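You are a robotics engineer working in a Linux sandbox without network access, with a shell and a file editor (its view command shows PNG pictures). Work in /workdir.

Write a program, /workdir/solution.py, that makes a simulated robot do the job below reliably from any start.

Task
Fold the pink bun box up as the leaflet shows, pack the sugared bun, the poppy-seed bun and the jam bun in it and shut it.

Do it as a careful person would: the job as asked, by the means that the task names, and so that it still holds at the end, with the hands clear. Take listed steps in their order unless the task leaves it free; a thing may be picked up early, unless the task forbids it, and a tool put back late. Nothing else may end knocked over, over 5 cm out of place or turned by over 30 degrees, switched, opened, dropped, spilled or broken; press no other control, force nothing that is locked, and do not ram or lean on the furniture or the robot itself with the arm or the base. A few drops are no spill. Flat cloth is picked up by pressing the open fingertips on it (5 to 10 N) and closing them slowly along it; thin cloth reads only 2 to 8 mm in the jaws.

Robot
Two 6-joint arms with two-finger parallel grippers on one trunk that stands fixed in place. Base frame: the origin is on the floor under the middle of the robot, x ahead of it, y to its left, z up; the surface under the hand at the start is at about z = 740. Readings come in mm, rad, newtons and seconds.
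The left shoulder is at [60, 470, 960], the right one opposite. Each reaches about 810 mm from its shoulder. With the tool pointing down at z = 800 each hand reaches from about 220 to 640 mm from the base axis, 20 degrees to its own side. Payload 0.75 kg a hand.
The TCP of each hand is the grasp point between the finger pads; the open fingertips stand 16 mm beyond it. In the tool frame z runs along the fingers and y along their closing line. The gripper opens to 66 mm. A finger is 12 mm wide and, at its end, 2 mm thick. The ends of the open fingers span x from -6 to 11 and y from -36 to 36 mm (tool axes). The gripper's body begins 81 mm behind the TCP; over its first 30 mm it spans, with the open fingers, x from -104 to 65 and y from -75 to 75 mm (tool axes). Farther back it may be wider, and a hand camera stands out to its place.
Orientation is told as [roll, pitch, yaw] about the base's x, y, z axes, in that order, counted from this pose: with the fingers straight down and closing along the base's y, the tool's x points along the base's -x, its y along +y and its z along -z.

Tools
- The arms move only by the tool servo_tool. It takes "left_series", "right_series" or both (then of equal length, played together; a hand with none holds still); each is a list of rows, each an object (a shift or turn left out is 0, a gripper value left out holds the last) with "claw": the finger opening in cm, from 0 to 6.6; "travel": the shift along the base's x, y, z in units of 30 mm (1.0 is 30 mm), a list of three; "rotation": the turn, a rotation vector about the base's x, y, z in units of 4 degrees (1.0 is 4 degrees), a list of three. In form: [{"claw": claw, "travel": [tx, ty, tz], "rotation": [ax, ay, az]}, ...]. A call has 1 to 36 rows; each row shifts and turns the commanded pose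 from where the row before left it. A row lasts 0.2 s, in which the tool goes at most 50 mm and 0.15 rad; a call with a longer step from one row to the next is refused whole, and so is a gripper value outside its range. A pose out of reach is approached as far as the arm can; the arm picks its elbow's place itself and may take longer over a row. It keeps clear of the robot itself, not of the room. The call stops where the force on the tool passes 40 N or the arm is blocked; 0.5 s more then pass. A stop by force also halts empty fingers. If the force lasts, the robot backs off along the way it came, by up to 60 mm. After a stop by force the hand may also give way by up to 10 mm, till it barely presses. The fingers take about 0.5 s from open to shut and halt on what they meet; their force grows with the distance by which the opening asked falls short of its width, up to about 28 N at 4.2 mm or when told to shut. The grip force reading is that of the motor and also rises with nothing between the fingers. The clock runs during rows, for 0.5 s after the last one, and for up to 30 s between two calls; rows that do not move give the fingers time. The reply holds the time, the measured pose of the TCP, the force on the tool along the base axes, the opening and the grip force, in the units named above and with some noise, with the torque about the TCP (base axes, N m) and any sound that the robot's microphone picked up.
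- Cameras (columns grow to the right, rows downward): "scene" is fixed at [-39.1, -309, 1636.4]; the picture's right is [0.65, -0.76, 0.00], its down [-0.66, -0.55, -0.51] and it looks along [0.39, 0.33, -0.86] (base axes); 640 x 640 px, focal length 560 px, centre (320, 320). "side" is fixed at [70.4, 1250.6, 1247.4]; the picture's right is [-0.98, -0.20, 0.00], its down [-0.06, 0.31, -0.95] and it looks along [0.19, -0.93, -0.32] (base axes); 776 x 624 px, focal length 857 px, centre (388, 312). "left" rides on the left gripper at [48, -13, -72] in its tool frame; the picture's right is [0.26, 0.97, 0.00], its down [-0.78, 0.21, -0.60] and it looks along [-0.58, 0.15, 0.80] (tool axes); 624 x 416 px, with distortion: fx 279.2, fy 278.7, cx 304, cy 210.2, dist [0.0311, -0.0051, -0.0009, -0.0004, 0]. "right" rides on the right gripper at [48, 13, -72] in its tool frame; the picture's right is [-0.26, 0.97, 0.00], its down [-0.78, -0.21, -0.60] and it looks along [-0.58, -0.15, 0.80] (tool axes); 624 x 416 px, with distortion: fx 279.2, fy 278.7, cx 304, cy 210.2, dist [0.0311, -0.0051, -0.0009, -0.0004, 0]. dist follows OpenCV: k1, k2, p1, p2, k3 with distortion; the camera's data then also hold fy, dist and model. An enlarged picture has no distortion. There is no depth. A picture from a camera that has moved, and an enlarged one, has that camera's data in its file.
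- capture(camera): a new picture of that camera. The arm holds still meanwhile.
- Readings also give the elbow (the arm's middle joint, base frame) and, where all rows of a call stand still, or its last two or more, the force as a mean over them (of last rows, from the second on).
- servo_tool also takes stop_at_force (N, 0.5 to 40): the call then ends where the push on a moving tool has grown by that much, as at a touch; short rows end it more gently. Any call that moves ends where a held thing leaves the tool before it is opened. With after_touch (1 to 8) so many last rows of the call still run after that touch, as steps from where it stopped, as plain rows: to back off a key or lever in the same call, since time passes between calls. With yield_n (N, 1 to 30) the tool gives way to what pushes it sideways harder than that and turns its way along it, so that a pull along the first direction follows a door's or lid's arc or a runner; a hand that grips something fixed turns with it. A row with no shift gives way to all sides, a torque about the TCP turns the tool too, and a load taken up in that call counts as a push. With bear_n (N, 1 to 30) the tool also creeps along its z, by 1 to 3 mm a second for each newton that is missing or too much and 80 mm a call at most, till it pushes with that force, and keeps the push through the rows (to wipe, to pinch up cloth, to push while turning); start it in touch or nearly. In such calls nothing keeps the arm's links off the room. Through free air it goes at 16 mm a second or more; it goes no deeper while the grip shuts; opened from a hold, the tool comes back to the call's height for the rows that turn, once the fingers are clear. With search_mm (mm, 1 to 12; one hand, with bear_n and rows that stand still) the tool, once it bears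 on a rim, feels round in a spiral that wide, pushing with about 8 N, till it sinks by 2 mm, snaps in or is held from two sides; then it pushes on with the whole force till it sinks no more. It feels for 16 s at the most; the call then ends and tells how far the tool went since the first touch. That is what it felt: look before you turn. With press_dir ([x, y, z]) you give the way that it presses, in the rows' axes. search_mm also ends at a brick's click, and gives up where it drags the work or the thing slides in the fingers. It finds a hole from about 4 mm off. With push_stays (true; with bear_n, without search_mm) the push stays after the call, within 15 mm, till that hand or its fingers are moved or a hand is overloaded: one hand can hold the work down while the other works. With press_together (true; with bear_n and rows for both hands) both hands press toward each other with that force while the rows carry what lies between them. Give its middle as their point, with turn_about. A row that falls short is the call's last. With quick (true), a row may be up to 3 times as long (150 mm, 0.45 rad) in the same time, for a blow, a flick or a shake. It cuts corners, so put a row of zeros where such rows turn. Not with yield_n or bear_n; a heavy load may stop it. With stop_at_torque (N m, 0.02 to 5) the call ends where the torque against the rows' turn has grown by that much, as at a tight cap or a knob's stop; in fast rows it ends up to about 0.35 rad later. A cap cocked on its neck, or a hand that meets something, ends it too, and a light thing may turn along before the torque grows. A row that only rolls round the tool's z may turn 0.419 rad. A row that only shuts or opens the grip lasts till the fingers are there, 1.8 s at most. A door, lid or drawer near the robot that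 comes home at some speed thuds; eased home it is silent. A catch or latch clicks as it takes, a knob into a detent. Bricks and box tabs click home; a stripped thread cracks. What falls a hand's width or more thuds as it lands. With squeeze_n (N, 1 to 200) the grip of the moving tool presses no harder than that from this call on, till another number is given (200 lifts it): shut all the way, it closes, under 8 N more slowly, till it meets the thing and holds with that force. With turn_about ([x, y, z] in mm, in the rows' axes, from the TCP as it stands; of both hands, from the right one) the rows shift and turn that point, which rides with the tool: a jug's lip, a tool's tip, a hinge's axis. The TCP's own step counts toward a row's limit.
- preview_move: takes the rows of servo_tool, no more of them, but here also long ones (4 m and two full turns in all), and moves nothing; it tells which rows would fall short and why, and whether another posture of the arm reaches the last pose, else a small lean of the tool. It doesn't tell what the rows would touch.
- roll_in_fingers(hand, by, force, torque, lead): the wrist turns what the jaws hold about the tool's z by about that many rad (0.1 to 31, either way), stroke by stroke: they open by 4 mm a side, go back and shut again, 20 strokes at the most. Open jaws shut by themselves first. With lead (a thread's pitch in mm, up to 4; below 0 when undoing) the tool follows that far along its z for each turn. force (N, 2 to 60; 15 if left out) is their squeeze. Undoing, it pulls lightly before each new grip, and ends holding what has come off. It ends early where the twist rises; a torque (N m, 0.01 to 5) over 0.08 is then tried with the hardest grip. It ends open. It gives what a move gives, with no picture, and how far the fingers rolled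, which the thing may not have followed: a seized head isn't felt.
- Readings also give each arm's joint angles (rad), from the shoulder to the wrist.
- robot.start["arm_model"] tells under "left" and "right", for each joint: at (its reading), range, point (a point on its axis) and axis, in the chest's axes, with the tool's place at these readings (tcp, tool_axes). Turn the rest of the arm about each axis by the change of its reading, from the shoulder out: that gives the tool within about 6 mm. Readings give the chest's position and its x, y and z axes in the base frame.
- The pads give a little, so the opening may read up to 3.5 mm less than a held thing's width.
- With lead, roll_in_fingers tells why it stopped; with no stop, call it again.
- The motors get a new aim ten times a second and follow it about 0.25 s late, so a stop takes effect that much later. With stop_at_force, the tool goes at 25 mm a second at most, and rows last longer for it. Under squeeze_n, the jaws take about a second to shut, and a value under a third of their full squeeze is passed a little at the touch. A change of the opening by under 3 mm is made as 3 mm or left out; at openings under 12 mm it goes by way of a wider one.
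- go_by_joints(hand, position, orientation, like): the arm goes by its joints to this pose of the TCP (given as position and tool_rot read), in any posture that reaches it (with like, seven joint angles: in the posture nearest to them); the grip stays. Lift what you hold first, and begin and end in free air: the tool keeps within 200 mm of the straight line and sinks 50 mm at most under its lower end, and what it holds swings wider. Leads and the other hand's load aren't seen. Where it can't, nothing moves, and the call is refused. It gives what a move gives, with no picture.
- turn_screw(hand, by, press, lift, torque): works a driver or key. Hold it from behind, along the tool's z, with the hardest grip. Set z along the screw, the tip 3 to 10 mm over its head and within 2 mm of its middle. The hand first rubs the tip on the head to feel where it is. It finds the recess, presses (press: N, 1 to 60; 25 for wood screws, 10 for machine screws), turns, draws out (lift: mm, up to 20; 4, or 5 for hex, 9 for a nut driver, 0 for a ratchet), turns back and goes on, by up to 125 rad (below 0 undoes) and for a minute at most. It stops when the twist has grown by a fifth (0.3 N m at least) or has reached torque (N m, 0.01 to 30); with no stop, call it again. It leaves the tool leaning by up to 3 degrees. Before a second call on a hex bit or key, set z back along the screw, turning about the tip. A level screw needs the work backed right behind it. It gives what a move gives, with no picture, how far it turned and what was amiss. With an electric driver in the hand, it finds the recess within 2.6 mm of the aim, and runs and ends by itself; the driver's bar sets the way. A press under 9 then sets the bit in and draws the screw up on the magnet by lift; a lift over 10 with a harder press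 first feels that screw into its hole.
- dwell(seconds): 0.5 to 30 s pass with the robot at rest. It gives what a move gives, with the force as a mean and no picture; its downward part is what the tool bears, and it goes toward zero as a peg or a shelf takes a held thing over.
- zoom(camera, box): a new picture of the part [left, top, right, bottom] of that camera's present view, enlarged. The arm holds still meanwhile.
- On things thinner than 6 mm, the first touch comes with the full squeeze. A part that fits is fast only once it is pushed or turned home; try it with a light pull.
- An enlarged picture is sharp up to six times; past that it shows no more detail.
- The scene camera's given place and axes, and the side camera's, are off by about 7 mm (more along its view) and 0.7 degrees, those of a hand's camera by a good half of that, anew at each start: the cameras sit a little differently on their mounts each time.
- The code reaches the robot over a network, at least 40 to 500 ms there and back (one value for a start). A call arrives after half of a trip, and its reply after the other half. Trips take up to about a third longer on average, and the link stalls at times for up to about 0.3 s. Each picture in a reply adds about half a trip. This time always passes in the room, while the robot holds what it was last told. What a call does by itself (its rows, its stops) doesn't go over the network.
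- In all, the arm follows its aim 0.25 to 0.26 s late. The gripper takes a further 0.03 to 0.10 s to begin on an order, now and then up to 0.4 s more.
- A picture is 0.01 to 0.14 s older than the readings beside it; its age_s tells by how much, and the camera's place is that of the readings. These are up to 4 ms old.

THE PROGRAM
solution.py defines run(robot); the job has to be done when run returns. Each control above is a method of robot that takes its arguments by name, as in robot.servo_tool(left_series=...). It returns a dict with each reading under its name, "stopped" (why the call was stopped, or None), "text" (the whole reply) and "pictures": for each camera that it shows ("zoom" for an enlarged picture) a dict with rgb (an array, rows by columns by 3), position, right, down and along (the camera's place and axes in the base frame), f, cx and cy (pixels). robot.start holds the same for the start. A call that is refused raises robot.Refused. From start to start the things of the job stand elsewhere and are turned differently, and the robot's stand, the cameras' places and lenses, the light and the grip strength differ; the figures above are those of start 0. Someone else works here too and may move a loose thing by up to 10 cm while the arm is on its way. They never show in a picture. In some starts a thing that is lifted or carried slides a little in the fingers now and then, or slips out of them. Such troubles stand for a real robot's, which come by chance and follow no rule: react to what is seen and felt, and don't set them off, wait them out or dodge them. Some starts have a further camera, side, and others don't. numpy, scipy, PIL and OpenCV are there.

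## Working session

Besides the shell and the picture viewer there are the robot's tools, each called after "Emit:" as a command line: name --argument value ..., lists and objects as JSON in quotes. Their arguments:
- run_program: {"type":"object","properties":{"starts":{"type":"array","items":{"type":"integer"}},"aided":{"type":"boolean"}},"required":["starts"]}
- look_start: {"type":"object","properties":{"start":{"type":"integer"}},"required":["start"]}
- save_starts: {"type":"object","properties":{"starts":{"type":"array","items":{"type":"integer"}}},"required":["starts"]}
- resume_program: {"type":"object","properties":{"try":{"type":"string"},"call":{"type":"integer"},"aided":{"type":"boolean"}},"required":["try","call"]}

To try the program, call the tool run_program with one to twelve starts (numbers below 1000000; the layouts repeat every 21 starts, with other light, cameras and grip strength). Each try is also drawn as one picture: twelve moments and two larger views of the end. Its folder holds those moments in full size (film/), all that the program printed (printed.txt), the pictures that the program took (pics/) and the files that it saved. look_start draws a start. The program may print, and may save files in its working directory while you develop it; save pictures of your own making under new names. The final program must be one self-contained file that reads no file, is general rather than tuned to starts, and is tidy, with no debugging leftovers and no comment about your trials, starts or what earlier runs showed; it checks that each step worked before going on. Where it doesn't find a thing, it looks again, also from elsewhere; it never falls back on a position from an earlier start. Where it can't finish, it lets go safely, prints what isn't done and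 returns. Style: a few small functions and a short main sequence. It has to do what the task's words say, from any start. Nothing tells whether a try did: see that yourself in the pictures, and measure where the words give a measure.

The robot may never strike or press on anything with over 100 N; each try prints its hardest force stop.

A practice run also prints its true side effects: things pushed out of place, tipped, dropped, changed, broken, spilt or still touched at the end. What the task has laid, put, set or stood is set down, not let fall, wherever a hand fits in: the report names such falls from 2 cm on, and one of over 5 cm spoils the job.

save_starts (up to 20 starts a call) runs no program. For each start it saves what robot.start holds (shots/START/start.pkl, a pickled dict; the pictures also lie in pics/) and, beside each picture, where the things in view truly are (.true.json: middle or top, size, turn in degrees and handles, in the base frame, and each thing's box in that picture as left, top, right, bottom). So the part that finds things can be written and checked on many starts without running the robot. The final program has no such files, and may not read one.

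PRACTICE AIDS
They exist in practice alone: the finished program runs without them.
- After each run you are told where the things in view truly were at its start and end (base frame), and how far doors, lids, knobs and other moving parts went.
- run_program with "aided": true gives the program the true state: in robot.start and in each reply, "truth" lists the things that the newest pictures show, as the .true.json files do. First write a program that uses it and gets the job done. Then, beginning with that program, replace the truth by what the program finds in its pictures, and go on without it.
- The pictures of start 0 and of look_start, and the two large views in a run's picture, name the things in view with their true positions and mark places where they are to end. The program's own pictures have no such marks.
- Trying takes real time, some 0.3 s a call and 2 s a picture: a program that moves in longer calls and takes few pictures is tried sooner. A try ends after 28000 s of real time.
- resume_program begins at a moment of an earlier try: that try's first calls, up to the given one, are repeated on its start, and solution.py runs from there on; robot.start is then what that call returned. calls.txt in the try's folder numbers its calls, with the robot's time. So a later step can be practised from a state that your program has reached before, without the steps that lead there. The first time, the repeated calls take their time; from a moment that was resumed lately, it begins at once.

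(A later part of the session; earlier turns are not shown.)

```bash
cd /workdir; wc -l dev/*.py; cat dev/dbg.py; cat mk.sh
```

```text
    11 dev/b1.py
    75 dev/bun.py
   326 dev/core.py
    21 dev/d1.py
     8 dev/d2.py
   139 dev/dbg.py
     9 dev/e1.py
    29 dev/e10.py
    18 dev/e2.py
    22 dev/e3.py
    29 dev/e4.py
    32 dev/e5.py
    29 dev/e6.py
    12 dev/e7.py
    40 dev/e8.py
    20 dev/e9.py
   338 dev/eye.py
    29 dev/feas.py
    71 dev/geo.py
    15 dev/hue.py
    16 dev/kin0.py
     7 dev/lay.py
    97 dev/lib0.py
   223 dev/lid.py
    17 dev/lockstat.py
   134 dev/main.py
     3 dev/off.py
   305 dev/ops.py
    10 dev/ovl.py
    25 dev/park.py
    14 dev/pinstat.py
    23 dev/plan.py
     9 dev/r1.py
     9 dev/r2.py
     9 dev/r3.py
    12 dev/r4.py
     7 dev/r5.py
    31 dev/rep.py
   321 dev/rig.py
    17 dev/s1.py
    21 dev/s2.py
    29 dev/s3.py
    12 dev/s4.py
    44 dev/s5.py
    37 dev/s6.py
   103 dev/s7.py
    14 dev/s7_b.py
   113 dev/s7_old.py
     8 dev/sub.py
    18 dev/t1.py
    21 dev/t2.py
    27 dev/t3.py
    45 dev/t4.py
    17 dev/t5.py
    16 dev/t6.py
    26 dev/t7.py
     7 dev/t8.py
     9 dev/t9.py
    19 dev/top.py
    72 dev/vis0.py
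   104 dev/x0.py
  3324 total


# ---------------------------------------------------------------- dev only
import pickle, time, sys, base64, traceback
from PIL import Image
np.set_printoptions(precision=0, suppress=True, linewidth=220)
LOG = open('log.txt', 'w'); TRACE = open('trace.txt', 'w')
def trace(*a): print(*a, file=TRACE, flush=True)
def log(*a): print(*a, file=LOG, flush=True); trace(*a)
QUIET = ('.png', 'stops so far', 'stopped in row', 'taken', 'joints allow', 'of its own')
SHORT = {'front wall': 'front', 'back wall': 'back', 'tuck flap': 'tuck'}
def ab(k): return ''.join(w[0] for w in k.split()) if ' ' in k else k
class Spy:
    def __init__(s, robot):
        s._r = robot; s.start = robot.start; s.Refused = robot.Refused; s.truth = {}; s.n = 0; s.calls = 0; s.t = 0; s.fresh = []; s.note(robot.start)
    def note(s, r):
        s.t = r.get('time', s.t)
        if 'truth' in r: s.fresh = []
        for t in r.get('truth', []):
            if t['name'] in ('bun platter', 'sugared bun', 'poppy-seed bun', 'jam bun') and t['name'] in s.truth and np.linalg.norm(vec(*t['centre']) - s.truth[t['name']]['centre']) > 3 and (t['name'] == 'bun platter' or s.calls < 550): log('  MOVED', s.calls, t['name'], vec(*s.truth[t['name']]['centre']), vec(*t['centre']))
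            k = t['name'].replace('pink bun box', '').strip() or 'box'
            k = SHORT.get(k, k).replace('outer wall', 'outer').replace('wall top', 'top').replace('inner wall', 'inner').replace('lid wing', 'wing')
            s.truth[k] = t; s.fresh.append(k)
        for l in r.get('text', '').split('\n'):
            if l.strip() and not l.startswith(('left_', 'right_', 'time', 'chest', 'truth', '[', '{')) and not any(w in l for w in QUIET) or any(w in l.lower() for w in ('click', 'sound', 'hear')): log('  TEXT', s.t, l[:200])
        if r.get('stopped'): (trace if 'as much as was asked' in r['stopped'] else log)('  STOP', s.calls, str(r['stopped'])[11:90], *(vec(*r[n + '_wrist_force']) for n in SIDES))
        if 'left_position' in r: s.last = r
        return r
    def __getattr__(s, k):
        def f(**kw):
            s.calls += 1
            return s.note(getattr(s._r, k)(**kw))
        return f
    def folds(s):
        b = s.truth.get('box')
        if not b: return ''
        return f"{vec(*b['centre'])} {b['yaw'] + 90:.0f} t{b['tilt']:.0f} " + ' '.join(f"{ab(k)}{'' if k in s.fresh else '?'}={s.truth[k]['now']:.0f}" for k in CREASES if k in s.truth and abs(s.truth[k]['now']) > 1.5)
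    def save(s, name, rgb):
        s.n += 1; Image.fromarray(rgb).save(f'v{s.n:02d}_{name}.png')
    def snap(s, name, p, half=200, cam='scene'):
        c = s.capture(camera=cam)['pictures'][cam]
        d = np.array(p) - c['position']; z = d @ c['along']; k = half * c['f'] / z; Hh, W = c['rgb'].shape[:2]
        u, v = c['cx'] + c['f'] * (d @ c['right']) / z, c['cy'] + c['f'] * (d @ c['down']) / z
        b = [int(max(0, u - k)), int(max(0, v - k * .75)), int(min(W, u + k)), int(min(Hh, v + k * .75))]
        s.save(name, s.zoom(camera=cam, box=b)['pictures']['zoom']['rgb'])
def overlay(E, pic):
    im = pic.rgb.copy(); box = E.box; view = E.view(pic)
    for i, (_, _, _, o) in enumerate(PANELS.values()):
        P = box.points(np.full(len(o), i), np.c_[o, np.zeros(len(o))])
        if ((P - view[0]) @ view[1][:, 2]).min() > 20: cv2.polylines(im, [np.round(pic.project(P, view) * 8).astype(np.int32)], True, (0, 255, 255), 1, cv2.LINE_AA, 3)
    return im
def where():
    f = sys._getframe(2); out = []
    while f and f.f_code.co_name != 'attempt':
        if f.f_code.co_name not in ('g', '<listcomp>'): out.append(f.f_code.co_name)
        f = f.f_back
    return '<'.join(out[:3])
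RIG = [None]
def errs(rig):
    T = rig.robot.truth; b = rig.box
    if 'box' not in T: return str(b.place) + ' ' + ' '.join(f'{ab(k)}={a:.0f}' for k, a in b.angles.items() if abs(a) > 3)
    return f"err{b.place - vec(*T['box']['centre'][:2], T['box']['yaw'] + 90)} " + ' '.join(f"{ab(k)}{a - T[k]['now']:+.0f}" for k, a in b.angles.items() if k in rig.robot.fresh and abs(a - T[k]['now']) > 3.5)
def st(tag, hs):
    rig = RIG[0]; b = rig.box; out = []
    for h in hs:
        a = rig.arms[h]; p = a.pose()
        out.append(f"{h[0]} tip{(p.tip - b.origin) @ b.R} off{(p.tip - a.goal.tip) @ b.R} F{a.force @ b.R} w{a.width}")
    trace(f' {rig.robot.calls} {tag}', *out, '|', rig.robot.folds())
def wrap(cls, name, after):
    f = getattr(cls, name)
    def g(self, *a, **kw):
        r = f(self, *a, **kw); after(self, r, where(), *a); return r
    setattr(cls, name, g)
wrap(Hands, 'move', lambda s, r, w, paths: st(w, paths))
wrap(Hands, 'grip', lambda s, r, w, name, *a: st('grip<' + w, [name]))
def after_track(s, r, w, pic, *a):
    (trace if r else log)(f'   {s.robot.calls} look<{w}', pic.camera, r, s.good, '/', s.shown, f's{s.stray}', errs(RIG[0]))
    if not r and s.robot.n < 12: s.robot.save(f'{s.robot.calls}{pic.camera}', overlay(s, pic))
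wrap(Eyes, 'track', after_track)
wrap(Eyes, 'search', lambda s, r, w, *a: (log if 'locate' in w else trace)('   search<' + w, s.box.place, errs(RIG[0])))
_init = Trouble.__init__
def t_init(self, *a):
    _init(self, *a); self.where = where()
Trouble.__init__ = t_init
_withdraw = withdraw
def withdraw(rig):
    e = sys.exc_info()[1]; log('  TROUBLE', rig.robot.calls, getattr(e, 'where', 'REFUSED'), str(e)[:150], '|', rig.robot.folds()); TROUBLES.append(e)
    if len(TROUBLES) < 4: rig.robot.snap('trouble', rig.box.at(0, 0, 70), 260)
    if len(TROUBLES) > MAX_TROUBLES: raise SystemError('too many')
    _withdraw(rig)
_see = see_bun
def see_bun(rig, kind, centre):
    r = _see(rig, kind, centre); T = rig.robot.truth.get(kind + ' bun'); t = vec(*T['centre']) if T else 0
    log('   bun', kind, t, 'coarse', centre - t, 'fine', None if r is None else r - t, 'inbox', (t - rig.box.origin) @ rig.box.R); return r
import io
DUMPS = [0]
_pinit = Picture.__init__
def p_init(self, data, camera, arm=None):
    _pinit(self, data, camera, arm); self.data = data
Picture.__init__ = p_init
def dump(tag, eyes, pictures, extra):
    ps = []
    for p in pictures:
        b = io.BytesIO(); Image.fromarray(p.rgb).save(b, 'PNG', compress_level=1)
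        ps.append(dict(data={k: v for k, v in p.data.items() if k != 'rgb'}, png=b.getvalue(), camera=p.camera, q=p.q, reading=p.reading))
    DUMPS[0] += 1; r = eyes.robot
    pickle.dump(dict(x=eyes.x, P=eyes.P, pictures=ps, extra=extra, truth=r.truth, fresh=r.fresh, calls=r.calls, last={k: v for k, v in r.last.items() if k != 'pictures'}), open(f'd{DUMPS[0]:02d}_{tag}.pkl', 'wb'))
_gauge, _afresh = Eyes.gauge, Eyes.find_afresh
def gauge(self, pictures, crease):
    if sys._getframe(1).f_code.co_name == 'check': dump('check', self, pictures, crease)
    return _gauge(self, pictures, crease)
def afresh(self, pictures, creases):
    dump('review', self, pictures, creases); r = _afresh(self, pictures, creases); log('   REVIEW', r, errs(RIG[0])); return r
Eyes.gauge, Eyes.find_afresh = gauge, afresh
REVIEW_ALL = False
TROUBLES = []; MAX_TROUBLES = 4; UNTIL = None; RESUME = None; AFTER = lambda rig: None
def checkpoint(rig, i):
    state = dict(i=i, calls=rig.robot.calls, eyes={k: v for k, v in vars(rig.eyes).items() if k not in ('hands', 'robot')}, truth=rig.robot.truth, last={k: v for k, v in rig.robot.last.items() if k != 'pictures'},
                 rig={k: v for k, v in vars(rig).items() if k not in ('hands', 'robot', 'arms', 'move', 'eyes', 'trouble', 'platter')}, platter=vars(rig.platter),
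                 arms={n: {**vars(a), 'goal': vars(a.goal)} for n, a in rig.arms.items()})
    pickle.dump(state, open(f'ck_{i}.pkl', 'wb'))
def run(robot):
    robot = Spy(robot); first = 0
    if RESUME: state = pickle.loads(base64.b64decode(RESUME)); robot.start = state['last']
    rig = RIG[0] = Rig(robot)
    if RESUME:
        first = state['i'] + 1
        vars(rig.eyes).update(state['eyes']); vars(rig).update(state['rig']); rig.platter = Platter.__new__(Platter); vars(rig.platter).update(state['platter']); rig.locked |= {s for s, k in (('right', 7), ('left', 10)) if first > k}; robot.calls = state['calls']; robot.truth = state['truth']
        for n, a in rig.arms.items(): vars(a).update(state['arms'][n]); a.goal = Pose(**a.goal)
    try:
        for i, (text, step, creases) in enumerate(steps()):
            if i < first: continue
            if not attempt(rig, step, creases): log('FAILED', i, text); break
            log(f'OK {i} c={robot.calls} t={robot.t:.0f}', robot.folds(), '|', errs(rig), *([rig.flat_place, rig.packing_place] if i == 0 else [])); checkpoint(rig, i)
            if REVIEW_ALL: dump('step', rig.eyes, rig.overview(), creases)
            if i == UNTIL: break
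        AFTER(rig)
    except Exception:
        log(traceback.format_exc()[-600:] if not isinstance(sys.exc_info()[1], SystemError) else 'GAVE UP')
#!/bin/bash
# mk.sh 'python lines' [run-folder step]
cat dev/core.py dev/eye.py dev/bun.py dev/rig.py dev/ops.py dev/lid.py dev/main.py > final.py
cat final.py dev/dbg.py > solution.py; echo -e "$1" >> solution.py
if [ -n "$2" ]; then python3 - "$2" "$3" <<'P'
import sys,base64,glob,pickle
d=glob.glob(f'runs/{sys.argv[1]}')[0];b=open(f'{d}/ck_{sys.argv[2]}.pkl','rb').read()
open('solution.py','a').write(f"\nRESUME = {base64.b64encode(b)!r}\n")
print(d,'call',pickle.loads(b)['calls'])
P
fi
python3 -m py_compile solution.py
```

```bash
cd /workdir; cat dev/core.py dev/eye.py
```

```text
from functools import partial
from itertools import product

import cv2
import numpy as np
from scipy.ndimage import map_coordinates
from scipy.optimize import differential_evolution
from scipy.spatial.transform import Rotation

# Lengths are in mm, forces in N; angles are in degrees except for joints and rotation vectors.

TABLE = 740.0
UP = np.array([0.0, 0.0, 1.0])
DOWNWARD = np.diag([-1.0, 1.0, -1.0])


class Trouble(Exception):
    """A step cannot be done or did not work."""


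def vec(*values):
    return np.array(values, float)


def unit(v):
    return v / (np.linalg.norm(v, axis=-1, keepdims=True) + 1e-12)


def rotation(v):
    return cv2.Rodrigues(np.asarray(v, float))[0]


def rotvec(R):
    return Rotation.from_matrix(R).as_rotvec()


def about(axis, degrees):
    return rotation(axis * np.radians(degrees))


def sind(degrees):
    return np.sin(np.radians(degrees))


def cosd(degrees):
    return np.cos(np.radians(degrees))


def between(a, b, degrees):
    """The direction that lies so many degrees from a toward b, the two being square to each other."""
    return a * cosd(degrees) + b * sind(degrees)


def aim(fingers, bulk):
    """The tool's axes for fingers that point one way, with the hand's bulky side toward another."""
    z = unit(fingers)
    x = unit(z * (bulk @ z) - bulk)
    return np.array([x, np.cross(z, x), z]).T


# ---------------------------------------------------------------- arms

LINKS = np.array([[0, 0, 0], [59.55, 0, 299.7], [0, 0, 200], [0, 0, 100], [0, 0, 104.7], [0, 0, 95]])
JOINT_LOW = vec(-3.0, -1.78, 0.1, -3.0, -1.8, -3.0)
JOINT_HIGH = vec(3.0, 1.2, 3.05, 3.0, 2.15, 3.0)
RELAXED = vec(0, 0, 1.5, 0, 1.5, 0)
STIFFNESS = vec(65, 280, 250, 50, 75, 25)
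TIP_X, TIP_Z = 3.8, 15.0
CLAW_STEP = 3.3
# The hand as blocks (low and high corner) in the tool's axes, from the point between the fingertips.
HAND = np.array([[[-11, -41, -14], [8, 41, 0]], [[-23, -52, -40], [14, 52, -14]], [[-34, -60, -86], [24, 60, -40]],
                 [[-32, -78, -115], [22, 78, -86]], [[22, -26, -107], [57, 26, -82]], [[-130, -26, -152], [-80, 26, -112]],
                 [[-60, -32, -240], [20, 32, -115]]], float)
HAND_CORNERS = np.array([corner for block in HAND for corner in product(*block.T)])
STAND_FRONT, STAND_TOP = 156, 884


class Pose:
    """Where the point between the fingertips is to be, with the opening and the push to exert."""

    def __init__(self, tip, R, claw=None, push=(0, 0, 0)):
        self.tip, self.R, self.claw, self.push = np.array(tip, float), R, claw, np.array(push, float)

    def moved(self, shift=(0, 0, 0), claw=None, push=(0, 0, 0)):
        return Pose(self.tip + shift, self.R, self.claw if claw is None else claw, push)

    def drawn_back(self, distance):
        return self.moved(-self.R[:, 2] * distance)

    def toward(self, other, part):
        R = rotation(rotvec(other.R @ self.R.T) * part) @ self.R
        claw = None if None in (self.claw, other.claw) else self.claw + (other.claw - self.claw) * part
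        return Pose(self.tip + (other.tip - self.tip) * part, R, claw, self.push + (other.push - self.push) * part)

    def angle_to(self, other):
        return np.degrees(np.linalg.norm(rotvec(other.R @ self.R.T)))

    def clearance(self, points):
        local = (points - self.tip) @ self.R
        return min(np.linalg.norm(local - np.clip(local, *block), axis=1).min() for block in HAND)

    def meets_stand(self):
        x, _, z = (self.tip + HAND_CORNERS @ self.R.T).T
        return ((x < STAND_FRONT) & (z < STAND_TOP)).any()


class Arm:
    """Kinematics of one arm, the errors of its readings, and the give of its joints."""

    def __init__(self, name, reply):
        self.name, self.side = name, 1 if name == 'left' else -1
        self.shoulder = vec(60, 470 * self.side, 960.2)
        self.axes = np.array([[0, 0, -1], [0, 1, 0], [0, 1, 0], [0, 0, -1], [0, 1, 0], [0, 0, -1]], float)
        self.axes[:, 2] *= self.side
        self.error = np.zeros((3, 6))
        self.bias = np.zeros(6)
        self.read(reply)
        self.aim = self.forward(self.q + self.sag(self.q))[:2]
        self.goal = self.pose()

    def read(self, reply):
        R = Rotation.from_euler('xyz', reply[self.name + '_tool_rot']).as_matrix() @ DOWNWARD
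        self.reading = np.array(reply[self.name + '_position']), R
        joints = np.delete(reply[self.name + '_joint angles'], 2)
        p, Q, J = self.forward(joints)[:3]
        miss = np.r_[(self.reading[0] - p) / 1000, rotvec(R @ Q.T) * 0.1]
        J = J * vec(1, 1, 1, 0.1, 0.1, 0.1)[:, None]
        self.q = joints + np.linalg.solve(J.T @ J + 0.01 * np.eye(6), J.T @ miss)
        self.width = reply[self.name + '_width']
        self.force = np.array(reply.get(self.name + '_mean force', reply[self.name + '_wrist_force']))

    def forward(self, q):
        p, R, points, axes = self.shoulder, np.eye(3), [], []
        for axis, angle, link in zip(self.axes, q, LINKS):
            points.append(p)
            axes.append(R @ axis)
            R = R @ rotation(axis * angle)
            p = p + R @ link
        points, axes = np.array(points), np.array(axes)
        return p, R, np.vstack([np.cross(axes, p - points).T / 1000, axes.T]), points

    def inverse(self, p, R, near):
        wrist = p - R[:, 2] * (LINKS[4, 2] + LINKS[5, 2]) - self.shoulder
        far, upper, fore = np.linalg.norm(wrist), np.linalg.norm(LINKS[1]), LINKS[2, 2] + LINKS[3, 2]
        if not 100 < far < upper + fore - 1:
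            raise Trouble(f'a pose is out of the {self.name} arm\'s reach')
        heading, slope = np.arctan2(wrist[1], wrist[0]), np.arctan2(np.hypot(*wrist[:2]), wrist[2])
        lift = slope - np.arccos((upper ** 2 + far ** 2 - fore ** 2) / (2 * upper * far))
        lift -= np.arctan2(LINKS[1, 0], LINKS[1, 2])
        dip = slope + np.arccos((fore ** 2 + far ** 2 - upper ** 2) / (2 * fore * far))
        M = (rotation([0, 0, heading]) @ rotation([0, dip, 0])).T @ R
        a, b, c = np.arctan2(M[1, 2], M[0, 2]), np.arccos(np.clip(M[2, 2], -1, 1)), np.arctan2(M[2, 1], -M[2, 0])
        options = np.array([[heading, lift, dip - lift, a, b, c], [heading, lift, dip - lift, a + np.pi, -b, c + np.pi]])
        options[:, [0, 3, 5]] *= -self.side
        options = near + (options - near + np.pi) % (2 * np.pi) - np.pi
        return options[np.argmin(np.abs(options - near).sum(1))]

    def weight(self, q):
        """Torque of the links' weight about each joint, in N m."""
        p, R, J, points = self.forward(q)
        centres = [(points[1] + points[2]) / 2, (points[2] + points[4]) / 2, points[4] * 0.45 + p * 0.55 - R[:, 0] * 12]
        torque = np.zeros(6)
        for centre, newtons, last in zip(centres, (7.8, 7.8, 8.8), (2, 3, 6)):
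            torque[:last] += (np.cross(centre - points, -UP) * J[3:].T).sum(1)[:last] * newtons / 1000
        return torque

    def sag(self, q):
        return self.bias - self.weight(q) * vec(0, 2.1, 3.0, 8, 10, 0) / 1000

    def friction(self, q):
        return (vec(3.5, 3.5, 3.5, 3, 2.5, 5) + np.abs(self.weight(q)) * vec(0, 1.25, 1.6, 0, 0, 0)) / 1000

    def correction(self, q, error=None):
        """Shift and turn from the tool's pose as read to its true one."""
        error = self.error if error is None else error
        p, _, J, _ = self.forward(q)
        twist = J @ error[0] + np.r_[error[1, 3:] + np.cross(error[1, :3], p - self.shoulder) / 1000, error[1, :3]]
        return twist[:3], rotation(twist[3:] / 1000)

    def pose(self):
        shift, turn = self.correction(self.q)
        R = turn @ self.reading[1]
        return Pose(self.reading[0] + shift + R @ vec(TIP_X, 0, TIP_Z), R, self.width)

    def lag(self):
        return np.linalg.norm(self.pose().tip - self.goal.tip)

    def joints_for(self, pose, near):
        tcp = pose.tip - pose.R @ vec(TIP_X, 0, TIP_Z)
        q = near
        for _ in range(2):
            shift, turn = self.correction(q)
            q = self.inverse(tcp - shift, turn.T @ pose.R, near)
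        if (q < JOINT_LOW).any() or (q > JOINT_HIGH).any():
            raise Trouble(f'a pose is beyond the {self.name} arm\'s joints')
        return q

    def posture(self, poses, spare=8):
        """Joints at the first pose from which the arm can follow all the poses with a little to spare, or None."""
        if any(pose.meets_stand() for pose in poses):
            return None
        poses = [pose.moved(unit(pose.tip - self.shoulder) * spare) for pose in poses]
        for flipped in (False, True):
            try:
                q = self.inverse(poses[0].tip, poses[0].R, RELAXED)
                if flipped:
                    q = (q * vec(1, 1, 1, 1, -1, 1) + vec(1, 1, 1, 2, 1, 2) * np.pi) % (2 * np.pi) - np.pi
                first = q = self.joints_for(poses[0], q)
                for before, pose in zip(poses, poses[1:]):
                    for part in np.linspace(0, 1, 3 + int(before.angle_to(pose) / 12))[1:]:
                        q = self.joints_for(before.toward(pose, part), q)
                return first
            except Trouble:
                continue
        return None

    def reaches(self, poses):
        return self.posture(poses) is not None

    def rows(self, poses):
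        """Servo rows through the poses, led ahead by what friction, weight and the push take away."""
        rows, q, lead = [], self.q, np.zeros(6)
        for pose in poses + [poses[-1], None]:
            if pose is None:
                pose, lead = poses[-1], lead * 0
            ahead = self.joints_for(pose, q)
            lead = np.where(np.abs(ahead - q) > 4e-4, np.sign(ahead - q), lead)
            q = ahead
            load = self.forward(q)[2][:3].T @ pose.push / STIFFNESS
            p, R = self.forward(q + lead * self.friction(q) + self.sag(q) + load)[:2]
            rows.append((p, R))
        claws = [poses[-1].claw] * 3
        for pose in poses[-2::-1]:
            near_start = abs(pose.claw - self.goal.claw) < CLAW_STEP
            claws.append(claws[-1] if abs(pose.claw - claws[-1]) < CLAW_STEP else self.goal.claw if near_start else pose.claw)
        self.goal, self.goal_q = poses[-1], q
        return [(*row, claw) for row, claw in zip(rows, claws[::-1])]


class Hands:
    """Moves both arms along paths of poses."""

    def __init__(self, robot):
        self.robot = robot
        self.arms = {name: Arm(name, robot.start) for name in ('left', 'right')}
        self.clicked = False

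    def take(self, reply):
        for arm in self.arms.values():
            arm.read(reply)
        self.clicked |= 'click' in reply['text'].lower()
        return reply

    def place(self, name, pose, near=RELAXED):
        """Go by the joints, which also makes the commanded pose known."""
        arm = self.arms[name]
        q = arm.joints_for(pose, near)
        p, R = arm.forward(q + arm.sag(q))[:2]
        angles = Rotation.from_matrix(R @ DOWNWARD).as_euler('xyz')
        self.take(self.robot.go_by_joints(hand=name, position=p.tolist(), orientation=angles.tolist(),
                                          like=np.insert(q, 2, 0).tolist()))
        arm.aim, arm.goal = (p, R), pose.moved(claw=arm.goal.claw)

    def sample(self, paths, step, turn):
        """Cut paths with equally many poses into steps that both hands take together."""
        last = {name: self.arms[name].goal for name in paths}
        steps = {name: [] for name in paths}
        for i in range(max(map(len, paths.values()))):
            ahead = {name: path[min(i, len(path) - 1)] for name, path in paths.items()}
            count = 1
            for name, pose in ahead.items():
                pose = ahead[name] = pose.moved(claw=last[name].claw if pose.claw is None else None, push=pose.push)
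                count = max(count, np.linalg.norm(pose.tip - last[name].tip) / step, pose.angle_to(last[name]) / turn,
                            abs(pose.claw - last[name].claw) / 22, np.linalg.norm(pose.push - last[name].push) / 5)
            count = int(np.ceil(count - 1e-6))
            for name, pose in ahead.items():
                steps[name] += [last[name].toward(pose, (k + 1) / count) for k in range(count)]
            last = ahead
        return steps

    def move(self, paths, step=25, turn=6, may_stop=False, **options):
        """Follow the paths, given by hand as a pose or a list of poses."""
        paths = {name: path if isinstance(path, list) else [path] for name, path in paths.items()}
        aims = {name: self.arms[name].rows(poses) for name, poses in self.sample(paths, step, turn).items()}
        series = {name: [] for name in aims}
        for row in zip(*aims.values()):
            shifts = [(p - self.arms[name].aim[0], rotvec(R @ self.arms[name].aim[1].T))
                      for name, (p, R, _) in zip(aims, row)]
            parts = int(max(max(np.linalg.norm(d) / 49, np.linalg.norm(w) / 0.147) for d, w in shifts)) + 1
            for name, (p, R, claw), (d, w) in zip(aims, row, shifts):
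                series[name] += [{'travel': (d / 30 / parts).tolist(), 'rotation': (np.degrees(w) / 4 / parts).tolist(),
                                  'claw': float(np.clip(claw / 10, 0, 6.6))}] * parts
                self.arms[name].aim = p, R
        for i in range(0, len(next(iter(series.values()))), 36):
            stopped = self.play({name: rows[i:i + 36] for name, rows in series.items()}, **options)
            if stopped and may_stop:
                return
            if stopped:
                raise Trouble(stopped)

    def play(self, series, **options):
        """Send rows to the arms. Gives the reason if they were not played out."""
        reply = self.take(self.robot.servo_tool(**{name + '_series': rows for name, rows in series.items()}, **options))
        stopped = reply['stopped'] or ('an arm cannot go where it has to' if 'out of reach' in reply['text'] else None)
        for arm in self.arms.values() if stopped else ():
            arm.aim, arm.goal = arm.forward(arm.q + arm.sag(arm.q))[:2], arm.pose().moved(claw=arm.goal.claw)
        return stopped

    def grip(self, name, claw, squeeze=200):
        self.arms[name].goal.claw = claw
        self.play({name: [{'claw': claw / 10}]}, squeeze_n=squeeze)

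    def wait(self, seconds):
        self.take(self.robot.dwell(seconds=seconds))

    def settle(self, paths, within=1.0, **options):
        """Move through free air, then creep up on the last poses until the readings agree."""
        self.move(paths, **options)
        for _ in range(4):
            off = {name: self.arms[name].goal for name in paths if self.arms[name].lag() > within}
            if not off:
                break
            for name in off:
                arm = self.arms[name]
                arm.bias += np.clip(arm.goal_q - arm.q, -0.01, 0.01) * 0.35
            self.move(off)


# ---------------------------------------------------------------- the box

# The blank's own frame: u runs from the front wall to the lid, v to the left.
# Each panel: parent, a point of its crease, the way it extends from there, and its outline (for v >= 0).
< truncated lines 333-387 >
...stype(bool)


EDGE_PANEL, EDGE_POINT, EDGE_OUT = outline_samples()
EDGE_STARTS = np.flatnonzero(np.diff(EDGE_PANEL)) + 1
MASKS = panel_masks()
FACE_CELLS = np.argwhere(MASKS[:, ::12, ::12])
FACE_PANEL, FACE_POINT = FACE_CELLS[:, 0], (FACE_CELLS[:, ::-1] * 12.0 - 300) * [1, 1, 0]


class Box:
    """The box at a place (x, y, heading) with its creases folded by the given angles."""

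    def __init__(self, place, angles):
        self.place, self.angles = np.array(place, float), dict(angles)
        self.R, self.origin = about(UP, place[2]), vec(place[0], place[1], TABLE)
        self.u, self.v = self.R[:, 0], self.R[:, 1]
        frames = {'base': (self.R, self.origin + UP * CARD / 2)}
        for name in CREASES:
            parent, at, out, _ = PANELS[name]
            turn, (R, p) = rotation(vec(out[1], -out[0], 0) * np.radians(self.angles[name])), frames[parent]
            frames[name] = R @ turn, p + R @ (at - turn @ at)
        self.turns, self.shifts = (np.array(column) for column in zip(*frames.values()))

    def at(self, u, v, height=0.0):
        return self.origin + self.R @ vec(u, v, height)

    def on(self, panel, u, v, off=0.0):
        index = NAMES.index(panel)
        return self.shifts[index] + self.turns[index] @ vec(u, v, off)

    def folded(self, angles):
        return Box(self.place, {**self.angles, **angles})

    def points(self, panels, flat):
        return np.einsum('nij,nj->ni', self.turns[panels], flat) + self.shifts[panels]

    def surface(self):
        return np.vstack([self.points(EDGE_PANEL, EDGE_POINT), self.points(FACE_PANEL, FACE_POINT)])

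    def hits(self, eye, rays):
        """The nearest panel that each ray meets, or -1."""
        eyes, rays = np.einsum('kji,kj->ki', self.turns, eye - self.shifts), rays @ self.turns
        far = -eyes[:, None, 2] / np.where(np.abs(rays[..., 2]) > 1e-9, rays[..., 2], 1e-9)
        cell = np.clip(eyes[:, None, :2] + rays[..., :2] * far[..., None] + 300.5, 0, 599).astype(int)
        far = np.where(MASKS[np.arange(len(PANELS))[:, None], cell[..., 1], cell[..., 0]] & (far > 0), far, np.inf)
        return np.where(np.isfinite(far.min(0)), far.argmin(0), -1)


# ---------------------------------------------------------------- seeing

class Picture:
    """A picture with its lens, the camera's place as told, and maps of what is pink and what is the robot."""

    def __init__(self, data, camera, arm=None):
        self.camera, self.rgb = camera, data['rgb']
        self.f, self.centre = vec(data['f'], data.get('fy', data['f'])), vec(data['cx'], data['cy'])
        self.dist = np.array(data.get('dist', [0] * 5), float)
        U, _, V = np.linalg.svd(np.array([data['right'], data['down'], data['along']]).T)
        self.told = np.array(data['position'], float), U @ V
        self.q, self.reading = (arm.q, arm.reading) if arm else (None, None)
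        self.colour = cv2.GaussianBlur(self.rgb.astype(np.float32), (0, 0), 0.7)
        self.grey = self.colour.mean(2)
        self.pink, self.yellow = (-np.diff(self.colour) / (self.grey[..., None] + 15)).transpose(2, 0, 1)
        dark = ((self.grey < 58) & (self.pink < 0.2)).astype(np.uint8)
        self.dark = cv2.dilate(cv2.morphologyEx(dark, cv2.MORPH_OPEN, np.ones((4, 4))), np.ones((3, 3)))
        self.card = np.where(self.dark, 0, np.where((self.pink > 0.13) & (self.yellow < 0.35 * self.pink), 1.0, -1.0))
        self.coarse = cv2.resize(self.card, None, fx=0.5, fy=0.5, interpolation=cv2.INTER_AREA)

    def project(self, points, view):
        d = (points - view[0]) @ view[1]
        x, y = np.moveaxis(d[..., :2] / np.maximum(d[..., 2:], 10), -1, 0)
        k1, k2, p1, p2, _ = self.dist
        r = np.minimum(x * x + y * y, 3)
        gain = 1 + k1 * r + k2 * r * r
        return self.centre + self.f * np.stack([x * gain + 2 * p1 * x * y + p2 * (r + 2 * x * x),
                                                y * gain + p1 * (r + 2 * y * y) + 2 * p2 * x * y], -1)

    def rays(self, pixels, view):
        K = np.array([[self.f[0], 0, self.centre[0]], [0, self.f[1], self.centre[1]], [0, 0, 1]])
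        flat = cv2.undistortPoints(np.asarray(pixels, float).reshape(-1, 1, 2), K, self.dist)[:, 0]
        return unit(np.c_[flat, np.ones(len(flat))] @ view[1].T)

    def pink_area(self, edge_points, view, near):
        """The area within the panels' outlines that is pink, less that which is not, as if it lay near a point."""
        mask = np.zeros(self.coarse.shape, np.uint8)
        for outline in np.split((self.project(edge_points, view) * 4 - 2).astype(np.int32), EDGE_STARTS):
            cv2.fillPoly(mask, [outline], 1, shift=3)
        return cv2.mean(self.coarse, mask)[0] * cv2.countNonZero(mask) * (2 * np.linalg.norm(near - view[0]) / self.f[0]) ** 2

    def across(self, points, along, outward, view):
        """Where edge points show, and the outward normals of their edges in the picture."""
        pixels = self.project(points, view)
        normals = unit(self.project(points + along, view) - pixels)[:, ::-1] * [1, -1]
        return pixels, normals * np.sign(((self.project(points + outward, view) - pixels) * normals).sum(1))[:, None]

    def steps(self, image, pixels, normals, span):
        """How much the image falls at each half pixel along the normals, and where the robot is in the way."""
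        offsets = np.arange(-span - 3, span + 3.01, 0.5)
        where = np.moveaxis((pixels[:, None] + normals[:, None] * offsets[:, None])[..., ::-1], -1, 0)
        kernel = -np.exp(-(np.arange(-6, 7) / 3) ** 2 / 2) * np.arange(-6, 7)
        fall = cv2.filter2D(map_coordinates(image, where, order=1, mode='nearest'), -1, kernel[None] / kernel[:6].sum())
        hidden = cv2.dilate(map_coordinates(self.dark, where, order=0, cval=1), np.ones((1, 13)))
        return offsets[6:-6], fall[:, 6:-6], hidden[:, 6:-6] > 0


def strongest(offsets, strength):
    """The offset and height of each row's peak, the nearer ones preferred."""
    best = np.clip(np.argmax(strength * (1 - 0.5 * (offsets / offsets[-1]) ** 2), 1), 1, len(offsets) - 2)
    a, b, c = (strength[np.arange(len(best)), best + k] for k in (-1, 0, 1))
    return offsets[best] + 0.25 * np.clip((a - c) / np.minimum(a - 2 * b + c, -1e-6), -2, 2), b


def finger_edges(width):
    """Points on the edges of the two fingers in the tool's frame, with directions along and out of them."""
    edges = []
    for s in (1, -1):
        inner, outer = vec(-1.07, s * width / 2, 16), vec(8.7, s * (width / 2 + 2.3), 16)
        edges += [(inner + vec(k, 0, 0), vec(1, 0, 0), vec(0, -s, 1)) for k in np.linspace(1.5, 8.3, 5)]
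        for start, along, out in ((inner, vec(-0.359, s * 0.098, -1), vec(-1, -s, 0)),
                                  (outer, vec(0.201, s * 0.43, -1), vec(1, s * 0.3, 0))):
            edges += [(start + along * k, along, out) for k in np.linspace(2, 30, 10)]
    return [np.array(column) for column in zip(*edges)]


# One estimate holds the errors of both arms and the scene camera, the present picture's own error, and the box.
ERRORS = {'left': slice(0, 18), 'right': slice(18, 36), 'scene': slice(36, 42)}
SHAKE, PLACE, FOLDS = slice(42, 48), slice(48, 51), slice(51, 67)
WORK_AREA = 380, 150, 0
BENEFIT_OF_DOUBT = 8
ARM_DOUBT = [25] * 6 + [8, 8, 8, 4, 4, 4] + [5, 5, 5, 4, 4, 4]


class Eyes:
    """Keeps the estimate up to date from the edges seen in pictures."""

    def __init__(self, hands):
        self.hands, self.robot = hands, hands.robot
        doubt = vec(*ARM_DOUBT, *ARM_DOUBT, 12, 12, 12, 8, 8, 12, *[1] * 6, 10, 10, 3, *[0.3] * 16)
        self.adopt(np.zeros(67), np.diag(doubt ** 2))
        self.x[PLACE] = WORK_AREA

    @property
    def box(self):
        return self.box_of(self.x)

    @staticmethod
    def box_of(x):
        return Box(x[PLACE], zip(CREASES, x[FOLDS]))

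    def forget(self, part, doubt, value=None):
        self.P[part, :] = self.P[:, part] = 0
        index = np.arange(len(self.x))[part]
        self.P[index, index] = np.square(doubt)
        if value is not None:
            self.x[part] = value

    def expect(self, crease, angle, doubt):
        self.forget(FOLDS.start + CREASES.index(crease), doubt, angle)

    def loosen(self, shift, turn):
        self.P[PLACE, PLACE] += np.diag(vec(shift, shift, turn) ** 2)

    def shoot(self, camera):
        return Picture(self.robot.capture(camera=camera)['pictures'][camera], camera, self.hands.arms.get(camera))

    def view(self, picture, x=None, mount_only=False):
        """The true place and axes of the picture's camera."""
        x = self.x if x is None else x
        error, (p, R) = x[ERRORS[picture.camera]].reshape(-1, 6), picture.told
        own = error[-1] + (0 if mount_only else x[SHAKE])
        p, R = p + R @ own[3:], R @ rotation(own[:3] / 1000)
        if picture.q is None or mount_only:
            return p, R
        shift, turn = self.hands.arms[picture.camera].correction(picture.q, error)
        return picture.reading[0] + shift + turn @ (p - picture.reading[0]), turn @ R

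    def fit(self, match, free, spans):
        """Bring the estimate into line with matched edges. Gives it, its covariance and the remaining misses."""
        x, free = self.x.copy(), np.concatenate([np.arange(len(self.x))[part] for part in free])
        for span in spans:
            misses = match(x, span)
            miss, J = misses(x), []
            for i in free:
                J.append((misses(x + 0.1 * (np.arange(len(x)) == i)) - miss) / 0.1)
            J, noise = np.array(J).T, 0.6 + span / 4
            target, step = J @ (x - self.x)[free] - miss, (x - self.x)[free]
            for _ in range(6):
                weight = 1 / (noise ** 2 + (target - J @ step) ** 2 * 2) / 2
                H = J.T @ (J * weight[:, None])
                gain = self.P[:, free] @ np.linalg.inv(np.eye(len(free)) + H @ self.P[np.ix_(free, free)])
                x = self.x + gain @ (J.T @ (weight * target))
                step = (x - self.x)[free]
        P = self.P - gain @ H @ self.P[free]
        return x, (P + P.T) / 2, target - J @ step

    def state(self):
        return self.x.copy(), self.P.copy()

    def adopt(self, x, P):
        self.x, self.P = x, P
        for name, arm in self.hands.arms.items():
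            arm.error = x[ERRORS[name]].reshape(3, 6)

    def find_fingers(self, picture, width):
        """The outline of the fingers tells how the camera sits on the hand."""
        p, R = picture.reading
        points, along, out = (column @ R.T for column in finger_edges(width))

        def match(x, span):
            pixels, normals = picture.across(points + p, along, out, self.view(picture, x, True))
            offsets, fall, _ = picture.steps(np.minimum(picture.grey, 150), pixels, normals, span)
            found, height = strongest(offsets, -fall)
            seen, targets = height > 8, pixels + normals * found[:, None]
            return lambda y: ((picture.project(points + p, self.view(picture, y, True)) - targets) * normals).sum(1)[seen]

        mount = ERRORS[picture.camera].stop
        x, P, miss = self.fit(match, [slice(mount - 6, mount)], (30, 20, 10, 5, 3, 3))
        if (np.abs(miss) < 1).sum() < 30:
            return False
        self.adopt(x, P)
        return True

    def outline(self, picture, x):
        """The box's edge points that stand against the background, on whichever face lies outermost."""
        box, view = self.box_of(x), self.view(picture, x)
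        turns = box.turns[EDGE_PANEL]
        points, out = box.points(EDGE_PANEL, EDGE_POINT), np.einsum('nij,nj->ni', turns, EDGE_OUT)
        pixels, normals = picture.across(points, np.cross(turns[..., 2], out), out, view)
        face = np.sign(((picture.project(points + turns[..., 2], view) - pixels) * normals).sum(1))
        keep = np.flatnonzero(((pixels > 0) & (pixels < picture.grey.shape[::-1])).all(1) & ((points - view[0]) @ view[1][:, 2] > 30))
        if len(keep):
            margin = (1.5 + 1.5 * picture.f[0] / np.linalg.norm(points - view[0], axis=1))[keep, None] * normals[keep]
            inside, beyond = (box.hits(view[0], picture.rays(pixels[keep] + k * margin, view)) for k in (-1, 1))
            keep = keep[(inside == EDGE_PANEL[keep]) & (beyond < 0)]
        flat = EDGE_POINT[keep] + face[keep, None] * UP * CARD / 2
        return EDGE_PANEL[keep], flat, picture.project(box.points(EDGE_PANEL[keep], flat), view), normals[keep]

    def track(self, picture, spans=(24, 16, 10, 6, 3, 3)):
        """Fit the box's outline. Tells whether enough of it was found where it should be."""
        self.forget(SHAKE, vec(1.5, 1.5, 1.5, 0.4, 0.4, 0.4), 0)
        self.shown = self.stray = 0

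        def match(x, span):
            panels, flat, pixels, normals = self.outline(picture, x)
            if not len(panels):
                return lambda y: np.zeros(1)
            self.stray = (map_coordinates(picture.card, (pixels + normals * 5).T[::-1], order=0) > 0).sum()
            offsets, fall, hidden = picture.steps(picture.pink, pixels, normals, span)
            found, height = strongest(offsets, fall * ~hidden)
            free = ~hidden[:, len(offsets) // 2]
            seen, self.shown = free & (height > 0.08), free.sum()
            panels, flat, targets, normals = panels[seen], flat[seen], (pixels + normals * found[:, None])[seen], normals[seen]
            return lambda y: ((picture.project(self.box_of(y).points(panels, flat), self.view(picture, y)) - targets) * normals).sum(1)

        x, P, miss = self.fit(match, [ERRORS[picture.camera], SHAKE, PLACE, FOLDS], spans)
        self.good = (np.abs(miss) < 1.5).sum()
        if self.good < max(30, self.shown * (0.6 if self.stray > 0.08 * self.good else 0.4)):
            return False
        self.adopt(x, P)
        return True

    def search(self, pictures, reach, turn, creases=()):
        """Shift and turn the box, and fold the creases any way, till it best covers what is pink in the pictures."""
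        box, views = self.box, [self.view(picture) for picture in pictures]
        start = np.r_[box.place, [np.clip(box.angles[crease], -8, 125) for crease in creases]]
        bounds = [(at - far, at + far) for at, far in zip(box.place, (reach, reach, turn))] + [(-10, 127)] * len(creases)

        def cost(values):
            tried = Box(values[:3], {**box.angles, **dict(zip(creases, values[3:]))})
            points = tried.points(EDGE_PANEL, EDGE_POINT)
            covered = sum(picture.pink_area(points, view, box.origin) for picture, view in zip(pictures, views))
            return np.abs(values - start).sum() * BENEFIT_OF_DOUBT - covered

        best = differential_evolution(cost, bounds, x0=start, popsize=10, maxiter=40, tol=0, atol=30, seed=0, polish=False).x
        self.forget(PLACE, vec(6, 6, 3), best[:3])
        for crease, angle in zip(creases, best[3:]):
            self.expect(crease, angle, 6)
```

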